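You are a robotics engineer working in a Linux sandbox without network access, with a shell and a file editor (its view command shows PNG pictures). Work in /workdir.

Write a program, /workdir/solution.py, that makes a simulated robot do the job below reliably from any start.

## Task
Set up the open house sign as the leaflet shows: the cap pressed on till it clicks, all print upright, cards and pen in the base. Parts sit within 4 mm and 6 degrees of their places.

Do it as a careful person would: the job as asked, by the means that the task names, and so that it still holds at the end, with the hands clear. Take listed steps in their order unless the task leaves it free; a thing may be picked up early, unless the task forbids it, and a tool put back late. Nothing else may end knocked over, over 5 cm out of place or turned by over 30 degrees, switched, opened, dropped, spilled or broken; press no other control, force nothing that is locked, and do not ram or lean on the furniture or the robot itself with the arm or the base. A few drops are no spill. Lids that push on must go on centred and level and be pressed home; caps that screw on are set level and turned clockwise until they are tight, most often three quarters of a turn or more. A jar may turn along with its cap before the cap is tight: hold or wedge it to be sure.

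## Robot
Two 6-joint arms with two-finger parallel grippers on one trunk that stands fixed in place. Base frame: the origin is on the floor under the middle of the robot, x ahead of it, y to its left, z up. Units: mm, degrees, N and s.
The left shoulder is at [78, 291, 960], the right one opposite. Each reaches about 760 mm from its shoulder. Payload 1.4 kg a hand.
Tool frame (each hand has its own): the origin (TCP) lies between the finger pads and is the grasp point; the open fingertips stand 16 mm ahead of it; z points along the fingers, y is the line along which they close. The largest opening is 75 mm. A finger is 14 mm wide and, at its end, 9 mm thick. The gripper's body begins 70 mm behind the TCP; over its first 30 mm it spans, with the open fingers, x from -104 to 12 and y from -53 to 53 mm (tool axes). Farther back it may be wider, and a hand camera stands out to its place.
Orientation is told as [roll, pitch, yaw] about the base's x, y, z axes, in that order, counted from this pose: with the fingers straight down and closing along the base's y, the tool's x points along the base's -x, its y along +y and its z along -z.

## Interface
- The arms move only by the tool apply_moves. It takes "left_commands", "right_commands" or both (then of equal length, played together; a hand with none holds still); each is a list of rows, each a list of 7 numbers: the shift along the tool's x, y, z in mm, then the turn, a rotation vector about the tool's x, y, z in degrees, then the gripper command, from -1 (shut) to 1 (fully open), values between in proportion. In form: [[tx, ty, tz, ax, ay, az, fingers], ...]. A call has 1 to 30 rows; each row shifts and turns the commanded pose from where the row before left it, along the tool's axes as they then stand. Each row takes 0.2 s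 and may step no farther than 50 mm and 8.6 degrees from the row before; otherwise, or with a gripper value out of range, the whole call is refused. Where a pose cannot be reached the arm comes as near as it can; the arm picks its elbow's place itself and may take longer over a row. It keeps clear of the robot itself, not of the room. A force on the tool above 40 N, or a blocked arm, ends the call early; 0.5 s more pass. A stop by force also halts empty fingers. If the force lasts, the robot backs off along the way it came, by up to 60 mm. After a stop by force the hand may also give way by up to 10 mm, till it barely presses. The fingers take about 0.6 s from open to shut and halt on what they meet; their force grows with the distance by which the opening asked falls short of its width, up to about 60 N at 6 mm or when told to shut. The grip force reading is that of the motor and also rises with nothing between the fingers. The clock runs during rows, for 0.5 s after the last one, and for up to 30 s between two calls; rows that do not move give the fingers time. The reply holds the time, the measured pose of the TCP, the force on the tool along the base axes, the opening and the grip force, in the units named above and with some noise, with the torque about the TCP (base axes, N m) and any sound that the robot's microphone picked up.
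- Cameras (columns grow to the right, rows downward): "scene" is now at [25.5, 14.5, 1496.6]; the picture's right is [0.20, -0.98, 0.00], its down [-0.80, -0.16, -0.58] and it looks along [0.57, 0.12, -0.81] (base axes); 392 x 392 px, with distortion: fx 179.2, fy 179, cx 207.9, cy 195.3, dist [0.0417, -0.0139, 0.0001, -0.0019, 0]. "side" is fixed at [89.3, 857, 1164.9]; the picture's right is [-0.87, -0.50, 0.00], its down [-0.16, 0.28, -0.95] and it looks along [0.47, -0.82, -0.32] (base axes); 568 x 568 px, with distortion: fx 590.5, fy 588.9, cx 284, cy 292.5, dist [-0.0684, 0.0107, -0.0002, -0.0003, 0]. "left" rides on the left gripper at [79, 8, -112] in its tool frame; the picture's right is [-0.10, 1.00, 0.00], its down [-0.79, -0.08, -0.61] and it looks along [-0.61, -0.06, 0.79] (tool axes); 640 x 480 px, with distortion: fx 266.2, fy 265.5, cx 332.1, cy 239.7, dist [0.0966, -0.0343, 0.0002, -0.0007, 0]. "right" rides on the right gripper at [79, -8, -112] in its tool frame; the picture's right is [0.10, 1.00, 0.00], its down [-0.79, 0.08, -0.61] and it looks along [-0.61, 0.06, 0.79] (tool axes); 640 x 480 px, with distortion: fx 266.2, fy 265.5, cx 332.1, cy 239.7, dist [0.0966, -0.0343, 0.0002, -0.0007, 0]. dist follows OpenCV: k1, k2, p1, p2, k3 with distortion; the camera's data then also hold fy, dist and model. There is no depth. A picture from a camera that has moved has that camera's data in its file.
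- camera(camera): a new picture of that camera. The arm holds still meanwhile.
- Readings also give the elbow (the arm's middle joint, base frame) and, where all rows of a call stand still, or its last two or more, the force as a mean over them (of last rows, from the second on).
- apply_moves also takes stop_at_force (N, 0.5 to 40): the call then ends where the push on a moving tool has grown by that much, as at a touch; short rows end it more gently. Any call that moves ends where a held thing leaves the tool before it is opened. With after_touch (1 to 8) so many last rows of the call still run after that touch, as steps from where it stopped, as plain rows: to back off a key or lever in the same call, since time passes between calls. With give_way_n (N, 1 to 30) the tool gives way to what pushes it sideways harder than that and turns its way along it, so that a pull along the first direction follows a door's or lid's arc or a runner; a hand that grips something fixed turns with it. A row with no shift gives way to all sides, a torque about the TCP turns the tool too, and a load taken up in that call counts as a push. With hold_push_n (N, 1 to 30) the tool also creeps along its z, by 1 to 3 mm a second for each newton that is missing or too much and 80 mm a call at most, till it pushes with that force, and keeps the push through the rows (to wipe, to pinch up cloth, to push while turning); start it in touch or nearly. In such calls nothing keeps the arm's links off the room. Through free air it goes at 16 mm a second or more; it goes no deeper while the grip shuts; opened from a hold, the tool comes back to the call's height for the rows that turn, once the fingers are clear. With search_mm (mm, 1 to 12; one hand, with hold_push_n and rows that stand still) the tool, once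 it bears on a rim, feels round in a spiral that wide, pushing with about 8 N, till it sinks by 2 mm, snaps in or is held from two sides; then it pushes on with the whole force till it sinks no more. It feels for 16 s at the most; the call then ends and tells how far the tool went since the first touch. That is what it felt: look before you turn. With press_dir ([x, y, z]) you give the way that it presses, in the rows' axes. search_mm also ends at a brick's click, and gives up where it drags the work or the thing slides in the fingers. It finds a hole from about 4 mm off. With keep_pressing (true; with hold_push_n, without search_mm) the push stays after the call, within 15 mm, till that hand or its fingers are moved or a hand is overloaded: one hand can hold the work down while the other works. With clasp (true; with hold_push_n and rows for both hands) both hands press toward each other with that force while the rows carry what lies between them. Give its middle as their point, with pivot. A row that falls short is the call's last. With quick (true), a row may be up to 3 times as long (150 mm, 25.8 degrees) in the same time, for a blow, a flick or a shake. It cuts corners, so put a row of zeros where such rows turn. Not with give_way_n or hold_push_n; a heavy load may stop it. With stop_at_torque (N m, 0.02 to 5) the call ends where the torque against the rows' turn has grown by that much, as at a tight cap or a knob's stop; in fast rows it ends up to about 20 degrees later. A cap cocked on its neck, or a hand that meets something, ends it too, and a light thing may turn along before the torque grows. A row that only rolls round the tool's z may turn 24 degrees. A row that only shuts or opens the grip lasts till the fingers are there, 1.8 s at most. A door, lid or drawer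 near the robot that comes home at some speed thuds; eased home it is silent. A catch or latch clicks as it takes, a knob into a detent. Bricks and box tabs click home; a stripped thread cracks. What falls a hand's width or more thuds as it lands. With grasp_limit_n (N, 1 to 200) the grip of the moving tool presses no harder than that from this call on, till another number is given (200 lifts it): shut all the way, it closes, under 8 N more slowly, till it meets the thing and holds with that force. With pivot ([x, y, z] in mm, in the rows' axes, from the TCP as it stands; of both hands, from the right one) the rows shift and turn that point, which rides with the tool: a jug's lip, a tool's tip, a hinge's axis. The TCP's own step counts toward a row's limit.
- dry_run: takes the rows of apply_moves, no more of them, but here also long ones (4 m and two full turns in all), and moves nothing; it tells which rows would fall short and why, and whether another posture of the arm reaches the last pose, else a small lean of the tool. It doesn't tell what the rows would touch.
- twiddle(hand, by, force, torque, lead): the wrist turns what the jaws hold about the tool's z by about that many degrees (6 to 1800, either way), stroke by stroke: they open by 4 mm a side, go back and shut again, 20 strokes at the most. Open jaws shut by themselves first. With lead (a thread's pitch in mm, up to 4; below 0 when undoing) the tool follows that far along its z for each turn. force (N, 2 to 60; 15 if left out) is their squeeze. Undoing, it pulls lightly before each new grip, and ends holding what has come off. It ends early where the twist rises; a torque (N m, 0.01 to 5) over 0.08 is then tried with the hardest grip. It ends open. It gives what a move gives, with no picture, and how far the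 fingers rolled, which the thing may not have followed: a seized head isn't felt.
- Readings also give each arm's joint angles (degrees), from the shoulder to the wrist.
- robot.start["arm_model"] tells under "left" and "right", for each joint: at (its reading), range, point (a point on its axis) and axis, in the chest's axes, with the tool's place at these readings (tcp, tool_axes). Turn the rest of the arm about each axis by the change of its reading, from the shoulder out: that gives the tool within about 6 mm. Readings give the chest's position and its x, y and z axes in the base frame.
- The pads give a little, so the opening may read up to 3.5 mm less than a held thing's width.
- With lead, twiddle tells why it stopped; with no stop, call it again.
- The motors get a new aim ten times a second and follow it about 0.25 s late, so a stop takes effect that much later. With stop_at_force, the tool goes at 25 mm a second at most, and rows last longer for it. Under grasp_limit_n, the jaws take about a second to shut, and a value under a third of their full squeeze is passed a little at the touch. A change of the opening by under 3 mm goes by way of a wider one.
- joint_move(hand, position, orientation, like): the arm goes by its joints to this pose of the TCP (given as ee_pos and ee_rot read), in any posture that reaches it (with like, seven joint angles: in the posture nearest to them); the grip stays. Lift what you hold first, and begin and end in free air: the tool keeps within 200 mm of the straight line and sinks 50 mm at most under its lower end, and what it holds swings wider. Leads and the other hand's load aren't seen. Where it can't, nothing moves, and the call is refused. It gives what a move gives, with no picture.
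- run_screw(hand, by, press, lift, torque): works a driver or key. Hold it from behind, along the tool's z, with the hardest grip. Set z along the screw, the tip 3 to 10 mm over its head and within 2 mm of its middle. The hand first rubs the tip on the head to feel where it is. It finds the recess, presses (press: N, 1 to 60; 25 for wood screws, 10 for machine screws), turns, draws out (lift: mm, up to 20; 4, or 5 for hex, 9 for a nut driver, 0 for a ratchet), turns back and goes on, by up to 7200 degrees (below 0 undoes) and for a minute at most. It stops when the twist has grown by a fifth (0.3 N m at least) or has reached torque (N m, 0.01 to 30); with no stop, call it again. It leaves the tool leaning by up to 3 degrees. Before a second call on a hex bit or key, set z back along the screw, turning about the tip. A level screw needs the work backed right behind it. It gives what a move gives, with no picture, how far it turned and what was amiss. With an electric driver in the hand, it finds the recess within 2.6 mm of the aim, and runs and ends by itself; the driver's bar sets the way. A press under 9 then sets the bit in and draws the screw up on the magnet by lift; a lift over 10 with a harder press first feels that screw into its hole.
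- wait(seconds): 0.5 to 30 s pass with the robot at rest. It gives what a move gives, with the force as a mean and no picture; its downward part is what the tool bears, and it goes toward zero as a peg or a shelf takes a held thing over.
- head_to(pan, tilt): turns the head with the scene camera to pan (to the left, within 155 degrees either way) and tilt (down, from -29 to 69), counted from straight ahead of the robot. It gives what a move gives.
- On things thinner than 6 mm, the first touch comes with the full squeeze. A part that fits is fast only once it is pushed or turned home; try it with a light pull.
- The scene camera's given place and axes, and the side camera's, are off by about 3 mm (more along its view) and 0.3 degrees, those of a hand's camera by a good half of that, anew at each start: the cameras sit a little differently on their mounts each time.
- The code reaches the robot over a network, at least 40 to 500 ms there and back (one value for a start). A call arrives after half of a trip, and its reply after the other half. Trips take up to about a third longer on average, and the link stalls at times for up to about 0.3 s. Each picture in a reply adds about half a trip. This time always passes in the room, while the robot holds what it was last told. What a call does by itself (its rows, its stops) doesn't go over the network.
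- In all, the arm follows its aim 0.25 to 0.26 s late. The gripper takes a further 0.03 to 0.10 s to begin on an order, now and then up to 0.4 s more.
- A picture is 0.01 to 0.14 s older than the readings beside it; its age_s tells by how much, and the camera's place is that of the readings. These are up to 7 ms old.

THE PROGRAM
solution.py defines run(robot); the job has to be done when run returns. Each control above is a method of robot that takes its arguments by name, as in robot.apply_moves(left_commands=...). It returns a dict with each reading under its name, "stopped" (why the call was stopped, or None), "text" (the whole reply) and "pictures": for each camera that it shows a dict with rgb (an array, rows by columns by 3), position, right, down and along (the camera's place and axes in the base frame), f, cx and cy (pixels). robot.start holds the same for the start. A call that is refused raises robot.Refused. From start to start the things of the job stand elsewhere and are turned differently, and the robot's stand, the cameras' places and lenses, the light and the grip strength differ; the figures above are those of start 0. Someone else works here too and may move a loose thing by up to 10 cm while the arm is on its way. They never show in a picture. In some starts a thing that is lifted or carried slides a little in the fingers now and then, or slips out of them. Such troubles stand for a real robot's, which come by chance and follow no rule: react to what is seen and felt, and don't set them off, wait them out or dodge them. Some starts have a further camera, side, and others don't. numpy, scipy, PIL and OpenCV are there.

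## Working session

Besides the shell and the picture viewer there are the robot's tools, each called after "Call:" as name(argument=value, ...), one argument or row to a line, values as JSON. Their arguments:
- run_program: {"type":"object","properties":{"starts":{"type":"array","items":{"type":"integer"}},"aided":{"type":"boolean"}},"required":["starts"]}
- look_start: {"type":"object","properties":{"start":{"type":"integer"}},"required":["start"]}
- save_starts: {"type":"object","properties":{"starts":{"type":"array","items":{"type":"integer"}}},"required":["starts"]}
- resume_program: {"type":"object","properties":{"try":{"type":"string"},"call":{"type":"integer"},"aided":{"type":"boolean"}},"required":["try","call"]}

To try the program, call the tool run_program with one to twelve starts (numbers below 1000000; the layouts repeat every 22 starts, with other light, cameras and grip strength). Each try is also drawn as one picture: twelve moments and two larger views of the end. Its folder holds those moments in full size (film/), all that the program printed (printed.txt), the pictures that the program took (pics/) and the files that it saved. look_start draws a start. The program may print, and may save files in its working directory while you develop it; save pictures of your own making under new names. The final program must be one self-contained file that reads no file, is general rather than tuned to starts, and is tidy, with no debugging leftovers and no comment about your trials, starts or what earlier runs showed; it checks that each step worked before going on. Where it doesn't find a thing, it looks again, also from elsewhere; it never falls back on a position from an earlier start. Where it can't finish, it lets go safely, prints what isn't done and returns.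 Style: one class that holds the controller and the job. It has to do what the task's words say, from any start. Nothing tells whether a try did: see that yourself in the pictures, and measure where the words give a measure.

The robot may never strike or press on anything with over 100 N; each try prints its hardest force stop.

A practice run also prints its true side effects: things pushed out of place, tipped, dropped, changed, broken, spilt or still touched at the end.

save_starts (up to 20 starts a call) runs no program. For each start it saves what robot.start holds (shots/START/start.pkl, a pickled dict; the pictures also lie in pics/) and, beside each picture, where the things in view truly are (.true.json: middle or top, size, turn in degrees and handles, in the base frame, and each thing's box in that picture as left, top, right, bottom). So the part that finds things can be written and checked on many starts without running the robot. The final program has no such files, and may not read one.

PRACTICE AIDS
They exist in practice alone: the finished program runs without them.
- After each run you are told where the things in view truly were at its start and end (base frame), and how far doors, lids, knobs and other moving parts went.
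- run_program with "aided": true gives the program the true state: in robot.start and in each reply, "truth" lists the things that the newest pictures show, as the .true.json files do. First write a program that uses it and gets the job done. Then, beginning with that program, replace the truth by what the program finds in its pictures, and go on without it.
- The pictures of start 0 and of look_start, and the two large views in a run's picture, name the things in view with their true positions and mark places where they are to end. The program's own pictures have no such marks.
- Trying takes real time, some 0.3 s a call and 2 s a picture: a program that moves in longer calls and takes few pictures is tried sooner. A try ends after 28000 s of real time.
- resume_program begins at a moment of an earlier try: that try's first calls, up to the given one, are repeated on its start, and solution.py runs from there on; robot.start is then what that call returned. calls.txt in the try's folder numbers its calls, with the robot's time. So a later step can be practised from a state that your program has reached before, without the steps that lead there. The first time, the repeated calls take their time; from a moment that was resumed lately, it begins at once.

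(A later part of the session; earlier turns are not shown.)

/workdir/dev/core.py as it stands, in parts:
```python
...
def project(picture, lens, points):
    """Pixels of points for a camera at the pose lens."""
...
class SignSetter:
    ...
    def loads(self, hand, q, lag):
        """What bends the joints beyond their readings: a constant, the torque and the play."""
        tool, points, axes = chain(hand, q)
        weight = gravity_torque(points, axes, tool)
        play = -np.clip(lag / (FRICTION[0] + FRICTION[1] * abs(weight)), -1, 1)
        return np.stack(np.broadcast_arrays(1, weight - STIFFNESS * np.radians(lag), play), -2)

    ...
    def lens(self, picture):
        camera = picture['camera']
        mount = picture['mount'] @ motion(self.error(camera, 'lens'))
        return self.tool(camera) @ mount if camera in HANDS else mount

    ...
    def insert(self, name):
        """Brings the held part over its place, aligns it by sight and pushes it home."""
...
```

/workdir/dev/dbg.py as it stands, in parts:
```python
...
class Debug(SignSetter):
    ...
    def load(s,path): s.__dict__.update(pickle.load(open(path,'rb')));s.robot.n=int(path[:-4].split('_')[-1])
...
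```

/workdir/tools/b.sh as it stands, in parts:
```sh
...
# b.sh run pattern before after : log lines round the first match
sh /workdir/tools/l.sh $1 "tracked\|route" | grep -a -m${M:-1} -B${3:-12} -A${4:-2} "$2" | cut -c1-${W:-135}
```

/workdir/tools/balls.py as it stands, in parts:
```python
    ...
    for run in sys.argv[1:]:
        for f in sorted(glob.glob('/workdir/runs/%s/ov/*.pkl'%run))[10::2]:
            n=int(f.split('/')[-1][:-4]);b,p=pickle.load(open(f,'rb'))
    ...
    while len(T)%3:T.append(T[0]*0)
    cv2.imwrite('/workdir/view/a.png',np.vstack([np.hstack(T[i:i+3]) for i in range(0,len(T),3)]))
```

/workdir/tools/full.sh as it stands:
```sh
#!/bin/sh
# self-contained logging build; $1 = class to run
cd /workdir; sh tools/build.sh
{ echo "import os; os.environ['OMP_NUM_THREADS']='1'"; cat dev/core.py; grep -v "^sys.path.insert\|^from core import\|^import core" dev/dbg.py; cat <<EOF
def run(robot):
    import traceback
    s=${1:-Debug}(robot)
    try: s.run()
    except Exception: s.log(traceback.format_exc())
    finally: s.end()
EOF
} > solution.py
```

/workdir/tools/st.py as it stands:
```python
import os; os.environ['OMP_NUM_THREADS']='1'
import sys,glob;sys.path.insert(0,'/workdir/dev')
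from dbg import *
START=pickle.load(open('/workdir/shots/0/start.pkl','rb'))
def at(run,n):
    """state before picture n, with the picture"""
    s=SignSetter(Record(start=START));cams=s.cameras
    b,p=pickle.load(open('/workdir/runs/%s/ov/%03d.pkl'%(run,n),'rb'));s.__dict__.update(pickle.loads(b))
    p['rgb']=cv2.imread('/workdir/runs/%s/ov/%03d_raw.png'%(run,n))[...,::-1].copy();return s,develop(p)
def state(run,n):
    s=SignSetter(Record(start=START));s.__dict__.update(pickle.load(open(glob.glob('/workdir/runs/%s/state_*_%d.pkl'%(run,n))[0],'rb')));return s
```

Call:
run_program(
  starts=[279,280,283,285,276,282],
  aided=true,
)

```text
start 279: the program ran to its end; ended at 3554 s after 1045 calls; force stops 0; side effects: none; picture: runs/032_start279/film.png
truly, at the start (base frame, mm): sign base middle [420.0, 218.0, 759.0], turned -146.0 degrees; sign post middle [360.0, 371.0, 753.0], turned -86.0 degrees; sign arm middle [613.0, 539.0, 763.0], turned 39.0 degrees; sign panel middle [550.0, -61.0, 815.0], turned -89.0 degrees; open house strip middle [494.0, -62.0, 767.0], turned -89.0 degrees; business card pack middle [288.0, -6.0, 748.0], turned -66.0 degrees; pen middle [300.0, -113.0, 756.0], turned -69.0 degrees; post cap middle [428.0, 638.0, 758.0], turned 57.0 degrees; pen rest middle [300.0, -113.0, 747.0], turned -69.0 degrees; slotted holder middle [522.0, -61.0, 749.0], turned -89.0 degrees
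truly, at the end (base frame, mm): sign base middle [420.0, 218.0, 759.0], turned -146.0 degrees; sign post middle [506.0, 249.0, 873.0], turned -146.0 degrees; sign arm middle [433.0, 207.0, 966.0], turned -146.0 degrees; sign panel middle [497.0, 86.0, 767.0], turned -101.0 degrees; open house strip middle [493.0, -62.0, 767.0], turned -89.0 degrees; business card pack middle [288.0, -6.0, 748.0], turned -66.0 degrees; pen middle [300.0, -113.0, 756.0], turned -69.0 degrees; post cap middle [505.0, 248.0, 1002.0], turned 35.0 degrees; silk gladiolus middle [424.0, 725.0, 776.0], turned -90.0 degrees; silk gladiolus middle [424.0, 800.0, 776.0], turned -90.0 degrees; stem rest middle [416.0, 800.0, 759.0], turned -90.0 degrees
truly, parts that move: chandelier switch turns from -24 (shut) to 24 (open) degrees: 24 at the start, 24 to 24 on the way, 24 at the end
Setback with the post: the held thing left the tool.
Setback with the arm: the held thing left the tool.
Setback with the cap: the held thing left the tool.
Setback with the panel: the held thing left the tool.
Setback with the panel: the panel is not to be found.
Setback with the panel: the panel is not to be found.
Setback with the panel: the panel is not to be found.
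Setback with the panel: the panel is not to be found.
Setback with the panel: the panel is not to be found.
Setback with the panel: the panel is not to be found.
Setback with the panel: the panel is not to be found.
Setback with the panel: the panel is not to be found.
Setback with the panel: the panel is not to be found.
Setback with the panel: the panel is not to be found.
Setback with the panel: the panel is not to be found.
Setback with the panel: the panel is not to be found.
Not in place: panel, strip, cards, pen.

start 280: the program ran to its end; ended at 3139 s after 962 calls; force stops 0; side effects: none; picture: runs/032_start280/film.png
truly, at the start (base frame, mm): sign base middle [450.0, 149.0, 759.0], turned -12.0 degrees; sign post middle [486.0, 262.0, 753.0], turned -89.0 degrees; sign arm middle [651.0, 356.0, 763.0], turned -9.0 degrees; sign panel middle [548.0, -128.0, 815.0], turned -80.0 degrees; open house strip middle [493.0, -137.0, 767.0], turned -80.0 degrees; business card pack middle [379.0, -131.0, 748.0], turned -76.0 degrees; pen middle [353.0, -257.0, 756.0], turned -113.0 degrees; post cap middle [394.0, 408.0, 758.0], turned 6.0 degrees; pen rest middle [353.0, -257.0, 747.0], turned -113.0 degrees; slotted holder middle [521.0, -133.0, 749.0], turned -80.0 degrees; leaflet middle [724.0, -21.0, 873.0], turned -94.0 degrees
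truly, at the end (base frame, mm): sign base middle [449.0, 150.0, 759.0], turned -13.0 degrees; sign post middle [368.0, 191.0, 873.0], turned -103.0 degrees; sign arm middle [448.0, 167.0, 966.0], turned -13.0 degrees; sign panel middle [557.0, 14.0, 773.0], turned -42.0 degrees; open house strip middle [493.0, -137.0, 767.0], turned -80.0 degrees; business card pack middle [379.0, -131.0, 748.0], turned -76.0 degrees; pen middle [353.0, -257.0, 756.0], turned -113.0 degrees; post cap middle [370.0, 191.0, 1002.0], turned -13.0 degrees; silk gladiolus middle [474.0, 575.0, 776.0], turned -90.0 degrees; silk gladiolus middle [474.0, 650.0, 776.0], turned -90.0 degrees; stem rest middle [466.0, 650.0, 759.0], turned -90.0 degrees; silk gladiolus middle [474.0, 725.0, 776.0], turned -90.0 degrees; pen rest middle [353.0, -257.0, 747.0], turned -113.0 degrees
truly, parts that move: chandelier switch turns from -24 (shut) to 24 (open) degrees: 24 at the start, 24 to 24 on the way, 24 at the end
Setback with the post: stopped in row 11 (left hand): the held thing left the tool; the commanded pose is now the measured one.
Setback with the post: the held thing left the tool.
Setback with the arm: the held thing left the tool.
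Setback with the cap: the held thing left the tool.
Setback with the panel: the held thing left the tool.
Setback with the panel: the panel is not to be found.
Setback with the panel: the panel is not to be found.
Setback with the panel: no way to bring it to its place.
Setback with the panel: the panel is not to be found.
Setback with the panel: no way to bring it to its place.
Setback with the panel: the panel is not to be found.
Setback with the panel: no way to bring it to its place.
Setback with the panel: the panel is not to be found.
Setback with the panel: no way to bring it to its place.
Setback with the panel: the panel is not to be found.
Setback with the panel: the panel is not to be found.
Not in place: panel, strip, cards, pen.

start 283: the program ran to its end; ended at 1400 s after 500 calls; force stops 0; side effects: none; picture: runs/032_start283/film.png
truly, at the start (base frame, mm): sign base middle [514.0, 136.0, 759.0], turned -11.0 degrees; sign post middle [515.0, 309.0, 753.0], turned -82.0 degrees; sign arm middle [560.0, 433.0, 763.0], turned 11.0 degrees; sign panel middle [621.0, -65.0, 815.0], turned -77.0 degrees; open house strip middle [566.0, -77.0, 767.0], turned -77.0 degrees; business card pack middle [366.0, -96.0, 748.0], turned -82.0 degrees; pen middle [480.0, -224.0, 756.0], turned -93.0 degrees; post cap middle [460.0, 521.0, 758.0], turned 157.0 degrees; pen rest middle [480.0, -224.0, 747.0], turned -93.0 degrees; slotted holder middle [593.0, -71.0, 749.0], turned -77.0 degrees
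truly, at the end (base frame, mm): sign base middle [514.0, 136.0, 759.0], turned -11.0 degrees; sign post middle [431.0, 174.0, 873.0], turned 169.0 degrees; sign arm middle [512.0, 152.0, 966.0], turned -11.0 degrees; sign panel middle [677.0, -52.0, 753.0], turned -78.0 degrees; open house strip middle [566.0, -77.0, 767.0], turned -77.0 degrees; business card pack middle [366.0, -96.0, 748.0], turned -82.0 degrees; pen middle [480.0, -224.0, 756.0], turned -93.0 degrees; post cap middle [433.0, 173.0, 1002.0], turned 79.0 degrees; silk gladiolus middle [524.0, 625.0, 776.0], turned -90.0 degrees; stem rest middle [516.0, 700.0, 759.0], turned -90.0 degrees; silk gladiolus middle [524.0, 700.0, 776.0], turned -90.0 degrees
truly, parts that move: chandelier switch turns from -24 (shut) to 24 (open) degrees: 24 at the start, 24 to 24 on the way, 24 at the end
Setback with the post: the held thing left the tool.
Setback with the arm: the held thing left the tool.
Setback with the cap: the held thing left the tool.
Setback with the panel: the held thing left the tool.
Setback with the panel: no way to bring it to its place.
Setback with the panel: no way to bring it to its place.
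Setback with the panel: no way to bring it to its place.
Setback with the panel: no way to bring it to its place.
Setback with the panel: no way to bring it to its place.
Setback with the panel: no way to bring it to its place.
Setback with the panel: no way to bring it to its place.
Setback with the panel: no way to bring it to its place.
Setback with the panel: no way to bring it to its place.
Setback with the panel: no way to bring it to its place.
Setback with the panel: no way to bring it to its place.
Setback with the panel: no way to bring it to its place.
Not in place: panel, strip, cards, pen.

start 285: the program ran to its end; ended at 2247 s after 694 calls; force stops 0; side effects: none; picture: runs/032_start285/film.png
truly, at the start (base frame, mm): sign base middle [467.0, 180.0, 759.0], turned 11.0 degrees; sign post middle [485.0, 392.0, 753.0], turned -81.0 degrees; sign arm middle [355.0, 545.0, 763.0], turned -13.0 degrees; sign panel middle [590.0, -35.0, 815.0], turned -111.0 degrees; open house strip middle [538.0, -15.0, 767.0], turned -111.0 degrees; business card pack middle [346.0, 6.0, 748.0], turned -101.0 degrees; pen middle [349.0, -105.0, 756.0], turned -76.0 degrees; post cap middle [268.0, 294.0, 758.0], turned 173.0 degrees; pen rest middle [349.0, -105.0, 747.0], turned -76.0 degrees; leaflet middle [758.0, 160.0, 873.0], turned -89.0 degrees
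truly, at the end (base frame, mm): sign base middle [466.0, 179.0, 759.0], turned 11.0 degrees; sign post middle [375.0, 185.0, 873.0], turned -79.0 degrees; sign arm middle [458.0, 194.0, 966.0], turned 11.0 degrees; sign panel middle [590.0, -35.0, 815.0], turned -111.0 degrees; open house strip middle [538.0, -15.0, 767.0], turned -111.0 degrees; business card pack middle [346.0, 6.0, 748.0], turned -101.0 degrees; pen middle [349.0, -105.0, 756.0], turned -76.0 degrees; post cap middle [218.0, 277.0, 755.0], turned 50.0 degrees; silk gladiolus middle [424.0, 725.0, 776.0], turned -90.0 degrees; silk gladiolus middle [424.0, 800.0, 776.0], turned -90.0 degrees; stem rest middle [416.0, 800.0, 759.0], turned -90.0 degrees
truly, parts that move: chandelier switch turns from -24 (shut) to 24 (open) degrees: 24 at the start, 24 to 24 on the way, 24 at the end
Setback with the post: the held thing left the tool.
Setback with the post: the way is out of reach.
Setback with the arm: the held thing left the tool.
Setback with the cap: the held thing left the tool.
Setback with the cap: no way to bring it to its place.
Setback with the cap: no way to bring it to its place.
Setback with the cap: no way to bring it to its place.
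Setback with the cap: no way to bring it to its place.
Setback with the cap: no way to bring it to its place.
Setback with the cap: no way to bring it to its place.
Setback with the cap: no way to bring it to its place.
Setback with the cap: it is not where it was.
Setback with the cap: no way to bring it to its place.
Setback with the cap: it is not where it was.
Setback with the cap: no way to bring it to its place.
Setback with the cap: it is not where it was.
Not in place: cap, panel, strip, cards, pen.

start 276: the program ran to its end; ended at 1337 s after 515 calls; force stops 0; side effects: sign post was dropped, not set down; sign arm was dropped, not set down; picture: runs/032_start276/film.png
truly, at the start (base frame, mm): sign base middle [537.0, 47.0, 759.0], turned -89.0 degrees; sign post middle [516.0, 229.0, 753.0], turned -87.0 degrees; sign arm middle [579.0, 341.0, 763.0], turned -8.0 degrees; sign panel middle [648.0, -232.0, 815.0], turned -111.0 degrees; open house strip middle [596.0, -212.0, 767.0], turned -111.0 degrees; business card pack middle [404.0, -168.0, 748.0], turned -113.0 degrees; pen middle [458.0, -288.0, 756.0], turned -110.0 degrees; post cap middle [366.0, 373.0, 758.0], turned -111.0 degrees; pen rest middle [458.0, -288.0, 747.0], turned -110.0 degrees
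truly, at the end (base frame, mm): sign base middle [467.0, 51.0, 759.0], turned -25.0 degrees; sign post middle [396.0, 108.0, 873.0], turned -115.0 degrees; sign arm middle [469.0, 68.0, 966.0], turned -25.0 degrees; sign panel middle [527.0, -183.0, 752.0], turned -110.0 degrees; open house strip middle [597.0, -213.0, 767.0], turned -111.0 degrees; business card pack middle [404.0, -168.0, 748.0], turned -113.0 degrees; pen middle [458.0, -288.0, 756.0], turned -110.0 degrees; post cap middle [398.0, 108.0, 1002.0], turned 156.0 degrees; silk gladiolus middle [524.0, 525.0, 776.0], turned -90.0 degrees; stem rest middle [516.0, 600.0, 759.0], turned -90.0 degrees; silk gladiolus middle [524.0, 600.0, 776.0], turned -90.0 degrees; silk gladiolus middle [524.0, 675.0, 776.0], turned -90.0 degrees; pen rest middle [458.0, -288.0, 747.0], turned -110.0 degrees
Setback with the post: the held thing left the tool.
Setback with the arm: the held thing left the tool.
Setback with the cap: the held thing left the tool.
Setback with the panel: the held thing left the tool.
Setback with the panel: no way to bring it to its place.
Setback with the panel: no way to bring it to its place.
Setback with the panel: no way to bring it to its place.
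Setback with the panel: no way to bring it to its place.
Setback with the panel: no way to bring it to its place.
Setback with the panel: no way to bring it to its place.
Setback with the panel: no way to bring it to its place.
Setback with the panel: no way to bring it to its place.
Setback with the panel: no way to bring it to its place.
Setback with the panel: no way to bring it to its place.
Setback with the panel: no way to bring it to its place.
Setback with the panel: no way to bring it to its place.
Not in place: panel, strip, cards, pen.

start 282: the program ran to its end; ended at 2205 s after 768 calls; force stops 0; side effects: none; picture: runs/032_start282/film.png
truly, at the start (base frame, mm): sign base middle [556.0, 99.0, 759.0], turned 141.0 degrees; sign post middle [571.0, 277.0, 753.0], turned -84.0 degrees; sign arm middle [491.0, 367.0, 763.0], turned 6.0 degrees; sign panel middle [696.0, -213.0, 815.0], turned -108.0 degrees; open house strip middle [643.0, -195.0, 767.0], turned -108.0 degrees; business card pack middle [483.0, -90.0, 748.0], turned -65.0 degrees; pen middle [484.0, -266.0, 756.0], turned -116.0 degrees; post cap middle [475.0, 474.0, 758.0], turned 134.0 degrees; pen rest middle [484.0, -266.0, 747.0], turned -116.0 degrees
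truly, at the end (base frame, mm): sign base middle [494.0, 137.0, 759.0], turned -10.0 degrees; sign post middle [410.0, 175.0, 873.0], turned -10.0 degrees; sign arm middle [492.0, 154.0, 966.0], turned -10.0 degrees; sign panel middle [521.0, 145.0, 893.0], turned -10.0 degrees; open house strip middle [539.0, -133.0, 742.0], turned -117.0 degrees; business card pack middle [476.0, -87.0, 748.0], turned -64.0 degrees; pen middle [484.0, -266.0, 756.0], turned -116.0 degrees; post cap middle [412.0, 174.0, 1002.0], turned 80.0 degrees; silk gladiolus middle [574.0, 575.0, 776.0], turned -90.0 degrees; stem rest middle [566.0, 650.0, 759.0], turned -90.0 degrees; silk gladiolus middle [574.0, 650.0, 776.0], turned -90.0 degrees; pen rest middle [484.0, -266.0, 747.0], turned -116.0 degrees
Setback with the post: the held thing left the tool.
Setback with the arm: the held thing left the tool.
Setback with the cap: the held thing left the tool.
Setback with the panel: the held thing left the tool.
Setback with the strip: the held thing left the tool.
Setback with the strip: the grip missed.
Setback with the strip: it is not where it was.
Setback with the strip: it is not where it was.
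Setback with the strip: it is not where it was.
Setback with the strip: the grip missed.
Setback with the strip: the hand does not get there.
Setback with the strip: it is not where it was.
Setback with the strip: the grip missed.
Setback with the strip: no way to bring it to its place.
Setback with the strip: no way to bring it to its place.
Setback with the strip: no way to bring it to its place.
Not in place: strip, cards, pen.
```

```bash
cd /workdir; sh tools/full.sh; for r in 279 280 283 276 282 285; do echo == $r; grep -a "DROP\|TAKE panel\|TAKE strip\|LAY panel\|END" runs/032_start$r/log.txt | cut -c1-120 | tail -12; grep -a "find panel\|find strip\|find cap" runs/032_start$r/log.txt | tail -2 | cut -c1-170; done; sed -n 1,140p src/b_shapes.py
```

```text
== 279
[33] DROP post [361.3 375.2 809.3]
[110] DROP arm [616.7 543.6 824.3]
[215] DROP cap [429.  646.9 812.3]
[282] TAKE panel left 5
[294] DROP panel [561.1  18.9 924.8]
[1045] END real 3537 cpu 1119 sim 3554
[1033] find panel 0.12(537,80,-95) 0.09(510,98,88) 0.08(548,119,-10) 0.06(545,91,161) 0.05(541,79,-90) 0.03(197,123,-74)
[1036] find panel 0.10(537,80,-95) 0.09(512,80,80) 0.09(550,112,-11) 0.08(531,90,169) 0.06(541,79,-90) 0.05(542,121,-48)
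== 280
[65] DROP post [479.  258.9 807.6]
[162] DROP arm [655.7 355.4 821.8]
[243] DROP cap [400.  411.1 806.9]
[315] TAKE panel right 7
[331] DROP panel [546.4 -32.8 875.1]
[962] END real 3161 cpu 971 sim 3139
[951] find panel 0.09(579,5,-44) 0.06(551,-18,137) 0.03(602,-8,-120) 0.02(171,-120,75) 0.02(151,-110,139) 0.01(170,-121,110)
[954] find panel 0.10(576,9,-43) 0.06(548,-15,136) 0.05(221,-209,-121) 0.04(240,-169,-105) 0.03(181,-241,-151) 0.01(184,-193,-146)
== 283
[33] DROP post [557.  217.4 831.3]
[135] DROP arm [568.7 428.3 842. ]
[216] DROP cap [465.9 519.6 822. ]
[288] TAKE panel right 7
[302] DROP panel [622.8 -69.7 865.2]
[500] END real 1672 cpu 472 sim 1400
[347] find panel 0.22(694,-49,-77) 0.17(663,-56,102) 0.15(638,-50,-167) 0.14(652,-111,-167) 0.08(631,-14,10) 0.05(626,-77,-78)
[350] find panel 0.25(681,-57,-78) 0.12(642,-49,-168) 0.11(653,-61,101) 0.09(644,-25,19) 0.04(653,-112,-166) 0.04(616,-54,-89)
== 276
[57] DROP post [491.8 145.  951.7]
[146] DROP arm [573.3 258.6 912.6]
[230] DROP cap [367.1 375.3 834.9]
[304] TAKE panel right 17
[315] DROP panel [ 619.9 -213.9  900.2]
[515] END real 1632 cpu 470 sim 1337
[454] find panel 0.30(569,-192,-109) 0.16(529,-180,70) 0.10(556,-242,162) 0.08(581,-190,163) 0.07(495,-184,-111) 0.06(545,-203,-12)
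[512] find panel 0.32(568,-195,-109) 0.14(527,-183,68) 0.12(570,-189,157) 0.09(562,-240,164) 0.08(585,-155,-18) 0.01(207,363,-85)
== 282
[371] TAKE panel right 9
[405] TAKE strip right 192
[421] DROP strip [ 504.1 -125.3  896.2]
[445] TAKE strip right 224
[477] TAKE strip right 225
[489] TAKE strip right 227
[517] TAKE strip right 225
[557] TAKE strip right 233
[592] TAKE strip left 19
[628] TAKE strip right 204
[656] TAKE strip right 205
[768] END real 2711 cpu 933 sim 2204
[728] find strip 0.37(537,-129,-116) 0.37(537,-129,63) 0.11(652,586,11) 0.09(618,562,-168) 0.08(647,598,-9) 0.06(647,598,170)
[765] find strip 0.34(537,-130,63) 0.34(537,-130,-116) 0.12(609,572,-179) 0.09(639,583,10) 0.08(638,583,-169) 0.00(701,598,-150)
== 285
[33] DROP post [468.4 372.  813.6]
[171] DROP arm [352.8 549.8 821.1]
[260] DROP cap [303.6 316.9 870. ]
[694] END real 2755 cpu 986 sim 2247
[685] find cap 0.16(209,293,-63) 0.13(206,291,-26) 0.13(208,291,49) 0.10(214,284,-90) 0.09(211,282,-145) 0.08(211,282,33)
[688] find cap 0.25(211,287,-53) 0.18(213,284,16) 0.16(206,285,10) 0.15(210,279,-166) 0.15(206,285,101) 0.13(211,282,-70)
# ---------------------------------------------------------------- shapes
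# A part's frame has x to the right, y to the back and z up, as it stands in the finished sign.

# Brightness, warmth and redness beside the table's, as logarithms: means, then spreads.
COLOURS = {'table': ((.03, 0, -.01), (.25, .07, .025)), 'paper': ((.25, -.38, -.02), (.42, .15, .04)),
           'brown': ((-.62, .06, .12), (.33, .15, .05)), 'hole': ((-1.45, .08, .2), (.5, .25, .1)),
           'gold': ((-.4, .45, -.06), (.4, .35, .08)), 'black': ((-1.25, -.3, .03), (.35, .18, .06)),
           'navy': ((-.85, -.7, .14), (.35, .22, .13)), 'red': ((-.75, .7, .65), (.35, .25, .2))}
HUES = list(COLOURS) + ['white']


def quad(x0, x1, y0, y1, z):
    return np.array([[x0, y0, z], [x1, y0, z], [x1, y1, z], [x0, y1, z]], float)


def square(width, z, x=0, y=0):
    return quad(x - width / 2, x + width / 2, y - width / 2, y + width / 2, z)


def circle(centre, radius, u, v):
    angles = np.arange(12) * np.pi / 6
    return centre + radius * 1.023 * (np.outer(np.cos(angles), u) + np.outer(np.sin(angles), v))


def edge(a, b, face=0 * Z, other_face=0 * Z, radii=(0, 0), outline=False):
    """A row: the ends, the normals of the faces beside it, a rod's radii, whether only an outline shows."""
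    return np.r_[a, b, face, other_face, radii, outline]


def dots(points, colour, face, other_face=None):
    """Rows: a place and its colour. With two faces, a place beside their edge that lacks the colour."""
    rest = np.r_[face, face if other_face is None else other_face, HUES.index(colour), other_face is None]
    return [np.r_[point, rest] for point in points]


def piece(edges=(), solids=(), boxes=(), marks=()):
    return Record(edges=list(edges), solids=list(solids), boxes=list(boxes), dots=list(marks))


def prism(low, high, colour=None, draw='bottom top sides', outline=False):
    """The convex solid between two quads."""
    corners = np.vstack([low, high])
    faces = [low, high] + [np.array([low[i - 1], low[i], high[i], high[i - 1]]) for i in range(4)]
    normals = [unit(np.cross(f[2] - f[0], f[3] - f[1])) for f in faces]
    normals = [n * np.sign(n @ (f.mean(0) - corners.mean(0))) for n, f in zip(normals, faces)]
    made = piece(solids=[[np.r_[n, n @ f[0]] for n, f in zip(normals, faces)]],
                 boxes=[[corners.min(0), corners.max(0)]])

    def fractions(a, b):
        count = min(int(np.linalg.norm(b - a) / 22) + 1, 6)
        return (np.arange(count)[:, None] + .5) / count

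    for i in range(4):
        for kind, a, b, m, n in (('bottom', low[i - 1], low[i], 0, 2 + i), ('top', high[i - 1], high[i], 1, 2 + i),
                                 ('sides', low[i], high[i], 2 + i, 2 + (i + 1) % 4)):
            if kind in draw:
                made.edges.append(edge(a, b, normals[m], normals[n], outline=outline))
            if colour and (kind in draw or not draw):
                beside = a + (b - a) * fractions(a, b) + 4 * (normals[m] + normals[n])
                made.dots += dots(beside, colour, normals[m], normals[n])
    for f, n in zip(faces, normals):
        if colour and min(np.linalg.norm(f[1] - f[0]), np.linalg.norm(f[2] - f[1])) > 8:
            made.dots += dots([(f[0] * (1 - s) + f[1] * s) * (1 - t) + (f[3] * (1 - s) + f[2] * s) * t
                               for s in fractions(f[0], f[1]) for t in fractions(f[1], f[2])], colour, n)
    return made


def block(x0, x1, y0, y1, z0, z1, *args, **kwargs):
    return prism(quad(x0, x1, y0, y1, z0), quad(x0, x1, y0, y1, z1), *args, **kwargs)


def rim(corners):
    return piece(edge(a, b, Z, Z) for a, b in zip(corners, np.roll(corners, 1, 0)))


def rod(points, *radii):
    radii = np.broadcast_to(radii, 2)
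    return piece(edge(a, b, radii=radii * s) for a, b in zip(points, points[1:]) for s in (1, -1))


def paint(colour, face, *points):
    return piece(marks=dots(points, colour, face))


def shape(*pieces, boxes=None):
    """Edges and coloured dots for the cameras, solids that hide things, boxes and balls that collide."""
    made = Record(**{key: np.array([row for p in pieces for row in getattr(p, key)], float)
                     for key in ('edges', 'solids', 'boxes', 'dots')})
    if boxes is not None:
        made.boxes = np.array(boxes, float)
    made.dots = made.dots.reshape(-1, 11)
    depth = (np.einsum('sfk,nk->nsf', made.solids[..., :3], made.dots[:, :3]) - made.solids[..., 3]).max(2)
    made.dots = made.dots[np.where(made.dots[:, 10] > 0, depth.min(1) > -.5, depth.min(1) > 3)]
    low, high = made.boxes[:, 0].min(0), made.boxes[:, 1].max(0)
    made.centre = (low + high) / 2
    made.corners = np.array([c for box in made.boxes for c in itertools.product(*box.T)])
    made.points = np.unique([p for a, b in made.boxes for p in itertools.product(
        *[np.linspace(s, t, int((t - s) / 40) + 2) for s, t in zip(a, b)])], axis=0)
    return made


SOCKET = np.array([-90, 22, 38.])
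SLOT = np.array([-5, -30, 38.])
PEN_HOLE = np.array([100, -30, 38.])
RINGS = np.array([[-50, 0, 127.], [50, 0, 127.]])
PEGS = np.array([[[x, -7, 12], [x, -27, 17.5]] for x in (65, 165)])

SHAPES = {
    'base': shape(block(-125, 125, -55, 55, 0, 38, 'brown'), rim(square(26.8, 38, *SOCKET[:2])),
                  rim(quad(-50.75, 40.75, -38.8, -21.2, 38)), rim(circle(PEN_HOLE, 6.9, X, Y)),
                  paint('hole', Z, *square(10, 38, *SOCKET[:2]), PEN_HOLE, *(SLOT + np.outer(range(-36, 37, 12), X))),
                  boxes=[[(-125, -21, 0), (125, 55, 38)], [(-125, -55, 0), (125, -39, 38)],
                         [(-125, -55, 0), (-51, 55, 38)], [(41, -55, 0), (125, 55, 38)]]),
    'leaflet': shape(block(-210, 210, 0, 3, 0, 304, None, outline=True),
                     paint('paper', -Y, *[(x, 0, z) for x in (-200, -150, -60, -20) for z in range(15, 100, 20)],
                           *[(x, 0, z) for x in (-203, 203) for z in range(20, 300, 30)]),
                     paint('brown', -Y, *[(x, 0, z) for x in (45, 70, 150, 175) for z in (22, 34, 72)]),
                     piece(marks=dots([(x, 0, -14) for x in range(-200, 201, 25)]
                                      + [(x, 0, z) for x in (-220, 220) for z in range(20, 300, 30)], 'paper', -Y, Y))),
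    'panel': shape(block(-80, 80, -1.5, 1.5, 0, 104.5, 'navy', outline=True),
                   *[rod(circle(ring, 8.3, X, Z)[np.arange(-2, 9)], 2.5) for ring in RINGS],
                   *[rod([ring - 21 * Z, ring - 12 * Z], 4) for ring in RINGS],
                   paint('gold', -Y, *[ring + offset for ring in RINGS for offset in (8.4 * X, -8.4 * X, -14 * Z)]),
                   boxes=[[(-80, -2.5, 0), (80, 2.5, 105)]] + [[r + (-11, -2.5, -22), r + (11, 2.5, 11)] for r in RINGS]),
    'strip': shape(block(-75, 75, -2, 2, 0, 42, 'red', outline=True)),
    'arm': shape(prism(square(32, 0), square(32, 35), 'white'), rim(square(19, 35)),
                 block(-40, -15, -7, 7, 0, 23.7, 'white'), block(15, 205, -7, 7, 0, 23.7, 'white'),
                 *[block(x, x + 13, -5.5, 5.5, 24, 46, 'gold', '') for x in (36.5, 181)],
                 *[rod(peg, 2.9) for peg in PEGS],
                 piece(boxes=[[peg.min(0) - (3, 0, 3), peg.max(0) + (3, 0, 3)] for peg in PEGS])),
    'post': shape(prism(square(22.5, 0), square(25.9, 2), None, 'bottom'), prism(square(25.9, 2), square(25.9, 200), 'white'),
                  prism(square(17.9, 199), square(17.9, 253), 'white', 'top sides'),
                  prism(square(17.9, 253), square(15, 255), None, 'top')),
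    'cards': shape(block(-44.5, 44.5, -8, 8, 0, 51, 'white'), paint('navy', -Y, (0, -8, 41), (-2, -8, 40), (2, -8, 40))),
    'pen': shape(rod([Z, 9 * Z], 1.2, 4), rod([9 * Z, 18 * Z], 4, 5.75), rod([18 * Z, 127 * Z], 5.75), rod([128 * Z, 133 * Z], 5.3, 2.8),
                 piece(edge(z * Z + 5.4 * v - 2.5 * u, z * Z + 5.4 * v + 2.5 * u, v, v)
                       for u, v in ((X, Y), (X, -Y), (Y, X), (Y, -X)) for z in (18, 77.5, 83.3)),
                 prism(square(9, 19), square(9, 132), None, ''), prism(square(2, 0), square(9, 19), None, ''),
                 paint('gold', -Y, (0, -3, 9), (0, -4.6, 80.5), *[(x, -4.3, z) for x in (-2, 2) for z in (12, 15)]),
                 paint('black', -Y, *[(x, -4.6, z) for x in (-2.5, 2.5) for z in (25, 40, 55, 70, 91, 103, 115, 126)]),
```

```bash
cd /workdir; cat > /tmp/t1.py <<'EOF'
import sys;sys.path.insert(0,'/workdir/tools')
from st import *
T=[]
for run,lo,pt in (('032_start279',294,(497,86,767)),('032_start280',331,(557,14,773)),('032_start283',302,(677,-52,753)),('032_start276',315,(527,-183,752)),('032_start282',421,(539,-133,742)),('032_start285',260,(218,277,755))):
    N=sorted(int(f.split('/')[-1][:-4]) for f in glob.glob('/workdir/runs/%s/ov/*.pkl'%run));N=[n for n in N if n>lo][:24]
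    best=[]
    for n in N:
        b,p=pickle.load(open('/workdir/runs/%s/ov/%03d.pkl'%(run,n),'rb'))
        s=SignSetter(Record(start=START));s.__dict__.update(pickle.loads(b))
        if p['camera']=='scene': continue
        L=s.lens(p);u=project(p,L,np.array([pt],float))[0];d=np.linalg.norm(L[:3,3]-pt)
        if 100<u[0]<540 and 40<u[1]<260: best.append((abs(d-300),n,u,d))
    for _,n,u,d in sorted(best,key=lambda x:x[0])[:2]:
        im=cv2.imread('/workdir/runs/%s/ov/%03d_raw.png'%(run,n));w=int(266*150/d)
        c=cv2.getRectSubPix(im,(2*w,2*w),tuple(map(float,u)))[::-1,::-1];c=cv2.resize(c,(320,320),interpolation=cv2.INTER_CUBIC);cv2.putText(c,'%s %d'%(run[-3:],n),(4,18),0,.6,(0,255,255),2);T.append(c)
while len(T)%4: T.append(T[0]*0)
cv2.imwrite('view/a.png',np.vstack([np.hstack(T[i:i+4]) for i in range(0,len(T),4)]))
EOF
python3 /tmp/t1.py
```

```text
(no output)
```

View /workdir/view/a.png

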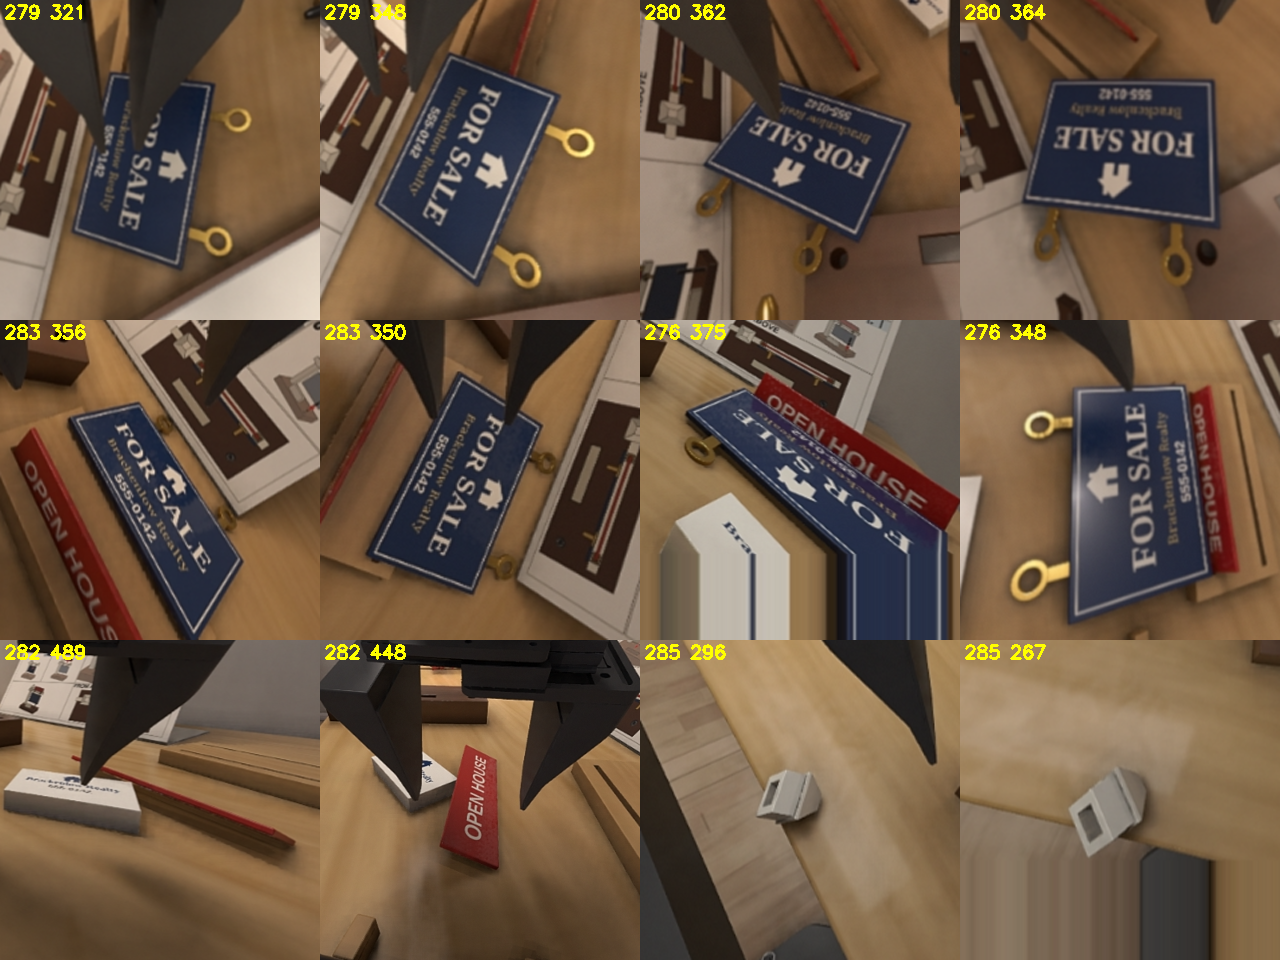

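```bash
cd /workdir; for d in runs/0{2[0-9],3[0-2]}_*; do [ -f $d/log.txt ] || continue; n=$(grep -ac "DONE" $d/log.txt); s=$(grep -a "SETBACK.*stopped in row.*left the tool" $d/log.txt | awk '{print $3}' | tr '\n' ' '); echo -n "$(basename $d | sed 's/_start/:/')($n) $s| "; done; echo; sed -n 150,265p src/c_vision.py
```

```text
020:14(0) | 020:2(0) | 021:14(0) | 022:100(0) | 022:101(0) | 022:102(0) | 022:103(0) | 022:104(0) | 022:105(0) | 022:106(0) | 022:107(0) | 022:108(0) | 022:109(0) | 022:110(0) | 022:111(0) | 023:8(0) | 024:8(8) | 025:0(8) | 025:6(7) | 026:5(0) | 026:9(7) base | 027:115(3) | 027:119(8) | 028:144(8) | 028:150(8) | 029:223(8) base | 029:225(8) | 029:229(8) | 029:234(0) | 029:237(8) | 029:240(7) arm pen | 030:243(8) cards | 030:244(8) | 030:246(9) | 030:249(8) | 030:256(8) | 030:262(8) | 031:264(8) base | 031:270(8) | 031:272(8) | 031:274(8) | 031:275(8) | 031:277(8) | 032:276(5) | 032:279(5) | 032:280(6) post | 032:282(6) | 032:283(5) | 032:285(5) | 
        samples = edge_samples(picture, lens, model, pose, solids)
        behind, ahead = [picture['burnt'][tuple(np.rint(samples.pixels + side * samples.normal).astype(int).T[::-1])]
                         for side in (-2.2, 2.2)]
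        telling = behind * ahead == 0
        if telling.sum() < 14:
            return None
        samples.pixels += samples.normal * (behind - ahead)[:, None] * (.5 + glare)
        offsets, clarity = edge_offsets(picture, samples, reach)
        slope = np.c_[np.einsum('ni,nik->nk', samples.normal, samples.slope), behind - ahead]
        so_far, step = np.r_[twist_of(inverse(start) @ pose), glare], np.zeros(7)
        for scale in (reach / 2, reach / 3, reach / 3):
            weight = telling * clarity * trust(samples) / (1 + ((offsets - slope @ step) / scale) ** 2) ** 2
            total = slope.T * weight @ slope + firmness
            step = np.linalg.solve(total, slope.T @ (weight * offsets) - firmness @ so_far)
        pose, glare = pose @ motion(step[:6]), glare + step[6]
    total = total[:6, :6] - np.outer(total[6, :6], total[6, :6]) / total[6, 6]
    matched = (clarity > 0) & (abs(offsets - slope @ step) < .7)
    return Record(pose=pose, information=total - firmness[:6, :6], evidence=total @ (so_far + step)[:6], count=telling.sum(),
                  quality=np.average(matched, weights=telling * np.bincount(samples.which)[samples.which] ** -.5))


def colour_maps(picture, table_colour):
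    """For each colour, how sure it is that a pixel has it rather than the table's or some other, from 0 to 1.

    The white parts are told by being cooler than what is around them, for the table's sheen is white too.
    """
    relative = picture['colour'] - np.float32(table_colour)
    density = np.stack([(1 + (((relative - np.float32(mean)) / np.float32(width)) ** 2).sum(2) / 4) ** -3.5
                        / np.float32(np.prod(width)) for mean, width in COLOURS.values()])
    rivals = 5 + density[0] * np.float32(np.arange(len(density)) > 0)[:, None, None]
    warmth = relative[..., 1].clip(max=0)
    size = int(75 * picture['f'] / max(picture['lens'][2, 3] - TABLE, 200)) | 1
    cooler = cv2.morphologyEx(warmth, cv2.MORPH_CLOSE, np.ones((size, size), np.uint8)) - warmth
    white = (cooler / .2 - .3).clip(0, 1) * (3 + 2.5 * relative[..., 0]).clip(0, 1) * (2 - 14 * relative[..., 2]).clip(0, 1)
    return np.vstack([density / (density + rivals), white[None]])


def pixels_of(picture, points):
    """Rows and columns of points in a prepared picture, and whether they lie in it."""
    pixels = np.rint(project(picture, picture['lens'], points)).astype(int)
    inside = inside_picture(picture, pixels, 0)
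    return (pixels[..., 1] * inside, pixels[..., 0] * inside), inside


def colour_at(picture, points, hues):
    """The colour maps' values where the points show, and whether they show apart from all that is known."""
    at, inside = pixels_of(picture, points)
    return picture['maps'][(hues, *at)], inside & ~picture['known'][at]


def colour_score(pictures, model, poses):
    """Up to 1 for poses whose dots have their colours in the pictures and whose surroundings do not."""
    marks = model.dots
    kinds, points, back = np.c_[marks[:, 10], 1 - marks[:, 10]], carry(poses, marks[:, :3]), inverse(poses)
    count = .08 * kinds.sum(0)
    total = count * (0, .5)
    for picture in pictures:
        view = unit(carry(back, picture['lens'][:3, 3]) - model.centre)
        one, two = view @ marks[:, 3:6].T, view @ marks[:, 6:9].T
        value, shown = colour_at(picture, points, marks[:, 9].astype(int))
        shown &= np.where(marks[:, 10] > 0, one > .15, one * two < 0)
        count, total = count + shown @ kinds, total + value * shown @ kinds
    return total / count @ (1, -1)


def likely_poses(pictures, model, rest, scope, rng):
    """The best few places, by colour, for a model that lies in the pose rest, turned by up to scope from the robot."""
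    hue = np.bincount(model.dots[:, 9].astype(int)).argmax()
    centre = carry(rest, np.median(model.dots[(model.dots[:, 9] == hue) & (model.dots[:, 10] > 0), :3], 0))
    value, shown = np.array([colour_at(picture, SPOTS + centre * Z, hue) for picture in pictures]).swapaxes(0, 1)
    chance = ((value * shown).sum(0) / (shown.sum(0) + 1)) ** 3 + 1e-9
    extent = np.ptp(carry(rest, model.corners), axis=0)[:2]
    size = np.hypot(*extent)
    tries = rng.choice(SPOTS, 3000, p=chance / chance.sum()) + rng.uniform(-1, 1, (3000, 3)) * (5, 5, scope) - (0, 0, TABLE + 90)
    for step in (14, 10, 7, 4, 2.5, 1.5, 0):
        poses = shift(np.c_[tries[:, :2], np.full(len(tries), TABLE)]) @ turn(Z, tries[:, 2]) @ shift(-centre * (1, 1, 0)) @ rest
        scores = colour_score(pictures, model, poses) - (abs((tries[:, 2] + 270) % 360 - 180) > scope)
        best, free = [], np.ones(len(tries), bool)
        while free.any() and len(best) < (14 if step > 5 else 7):
            best.append(np.flatnonzero(free)[scores[free].argmax()])
            gap = tries - tries[best[-1]]
            free &= (np.hypot(gap[:, 0], gap[:, 1]) > size / 4) | (np.cos(np.radians(gap[:, 2])) < .85)
        seeds = np.vstack([tries[best], tries[best[:3]] + (0, 0, 180)])
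        noise = rng.normal(size=(len(seeds), 40, 3)) * rng.uniform(size=(len(seeds), 40, 3)) * step
        noise = carry(turn(Z, seeds[:, 2]), noise * np.r_[.6 + extent / 60, 150 / size])
        tries = np.vstack([seeds, *(seeds[:, None] + noise)])
    return [Record(score=scores[i], pose=poses[i], rest=rest) for i in best]


def print_upright(pictures, model, pose, marks):
    """Whether both faces, in this pose, are darker at the marks (from the face's middle) than opposite to them."""
    darker, marks = 0, np.array(marks)
    for picture, side in itertools.product(pictures, (-1, 1)):
        face = np.c_[-side * marks[:, 0], np.zeros(len(marks)), marks[:, 1]]
        spots = carry(pose, model.centre + side * model.boxes[0, 1, 1] * Y + np.vstack([face, -face]))
        at, inside = pixels_of(picture, spots)
        sight = picture['lens'][:3, 3] - spots[0]
        if inside.all() and not picture['known'][at].any() and unit(sight) @ pose[:3, 1] * side > .2:
            darker += picture['colour'][at][:, 0] @ np.repeat((-1, 1), len(marks)) / (sight @ sight)
    return darker > 0


def clutter_boxes(pictures):
    """Boxes round the low things on the table that are not the job's: no picture shows the table through them."""
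    cells = SPOTS + np.arange(1, 20)[:, None, None] * GRID * Z
    filled = np.ones(cells.shape[:2], bool)
    for picture in pictures:
        known = cv2.dilate(np.uint8(picture['known'] & ~picture['hands']), np.ones((13, 13))) > 0
        at, inside = pixels_of(picture, cells)
        filled &= ~(inside & ((known | (cv2.blur(picture['maps'][0], (3, 3)) > .4)) & ~picture['hands'])[at])
    height = np.logical_and.accumulate(filled).sum(0)
    labels, count = ndimage.label(ndimage.binary_opening(((height > 0) & (height < len(cells))).reshape(SPOT_GRID)))
    heaps = [labels.ravel() == label + 1 for label in range(count)]
    return [(SPOTS[heap].min(0), SPOTS[heap].max(0) + np.percentile(height[heap], 90) * GRID * Z)
            for heap in heaps if heap.sum() > 20]
```

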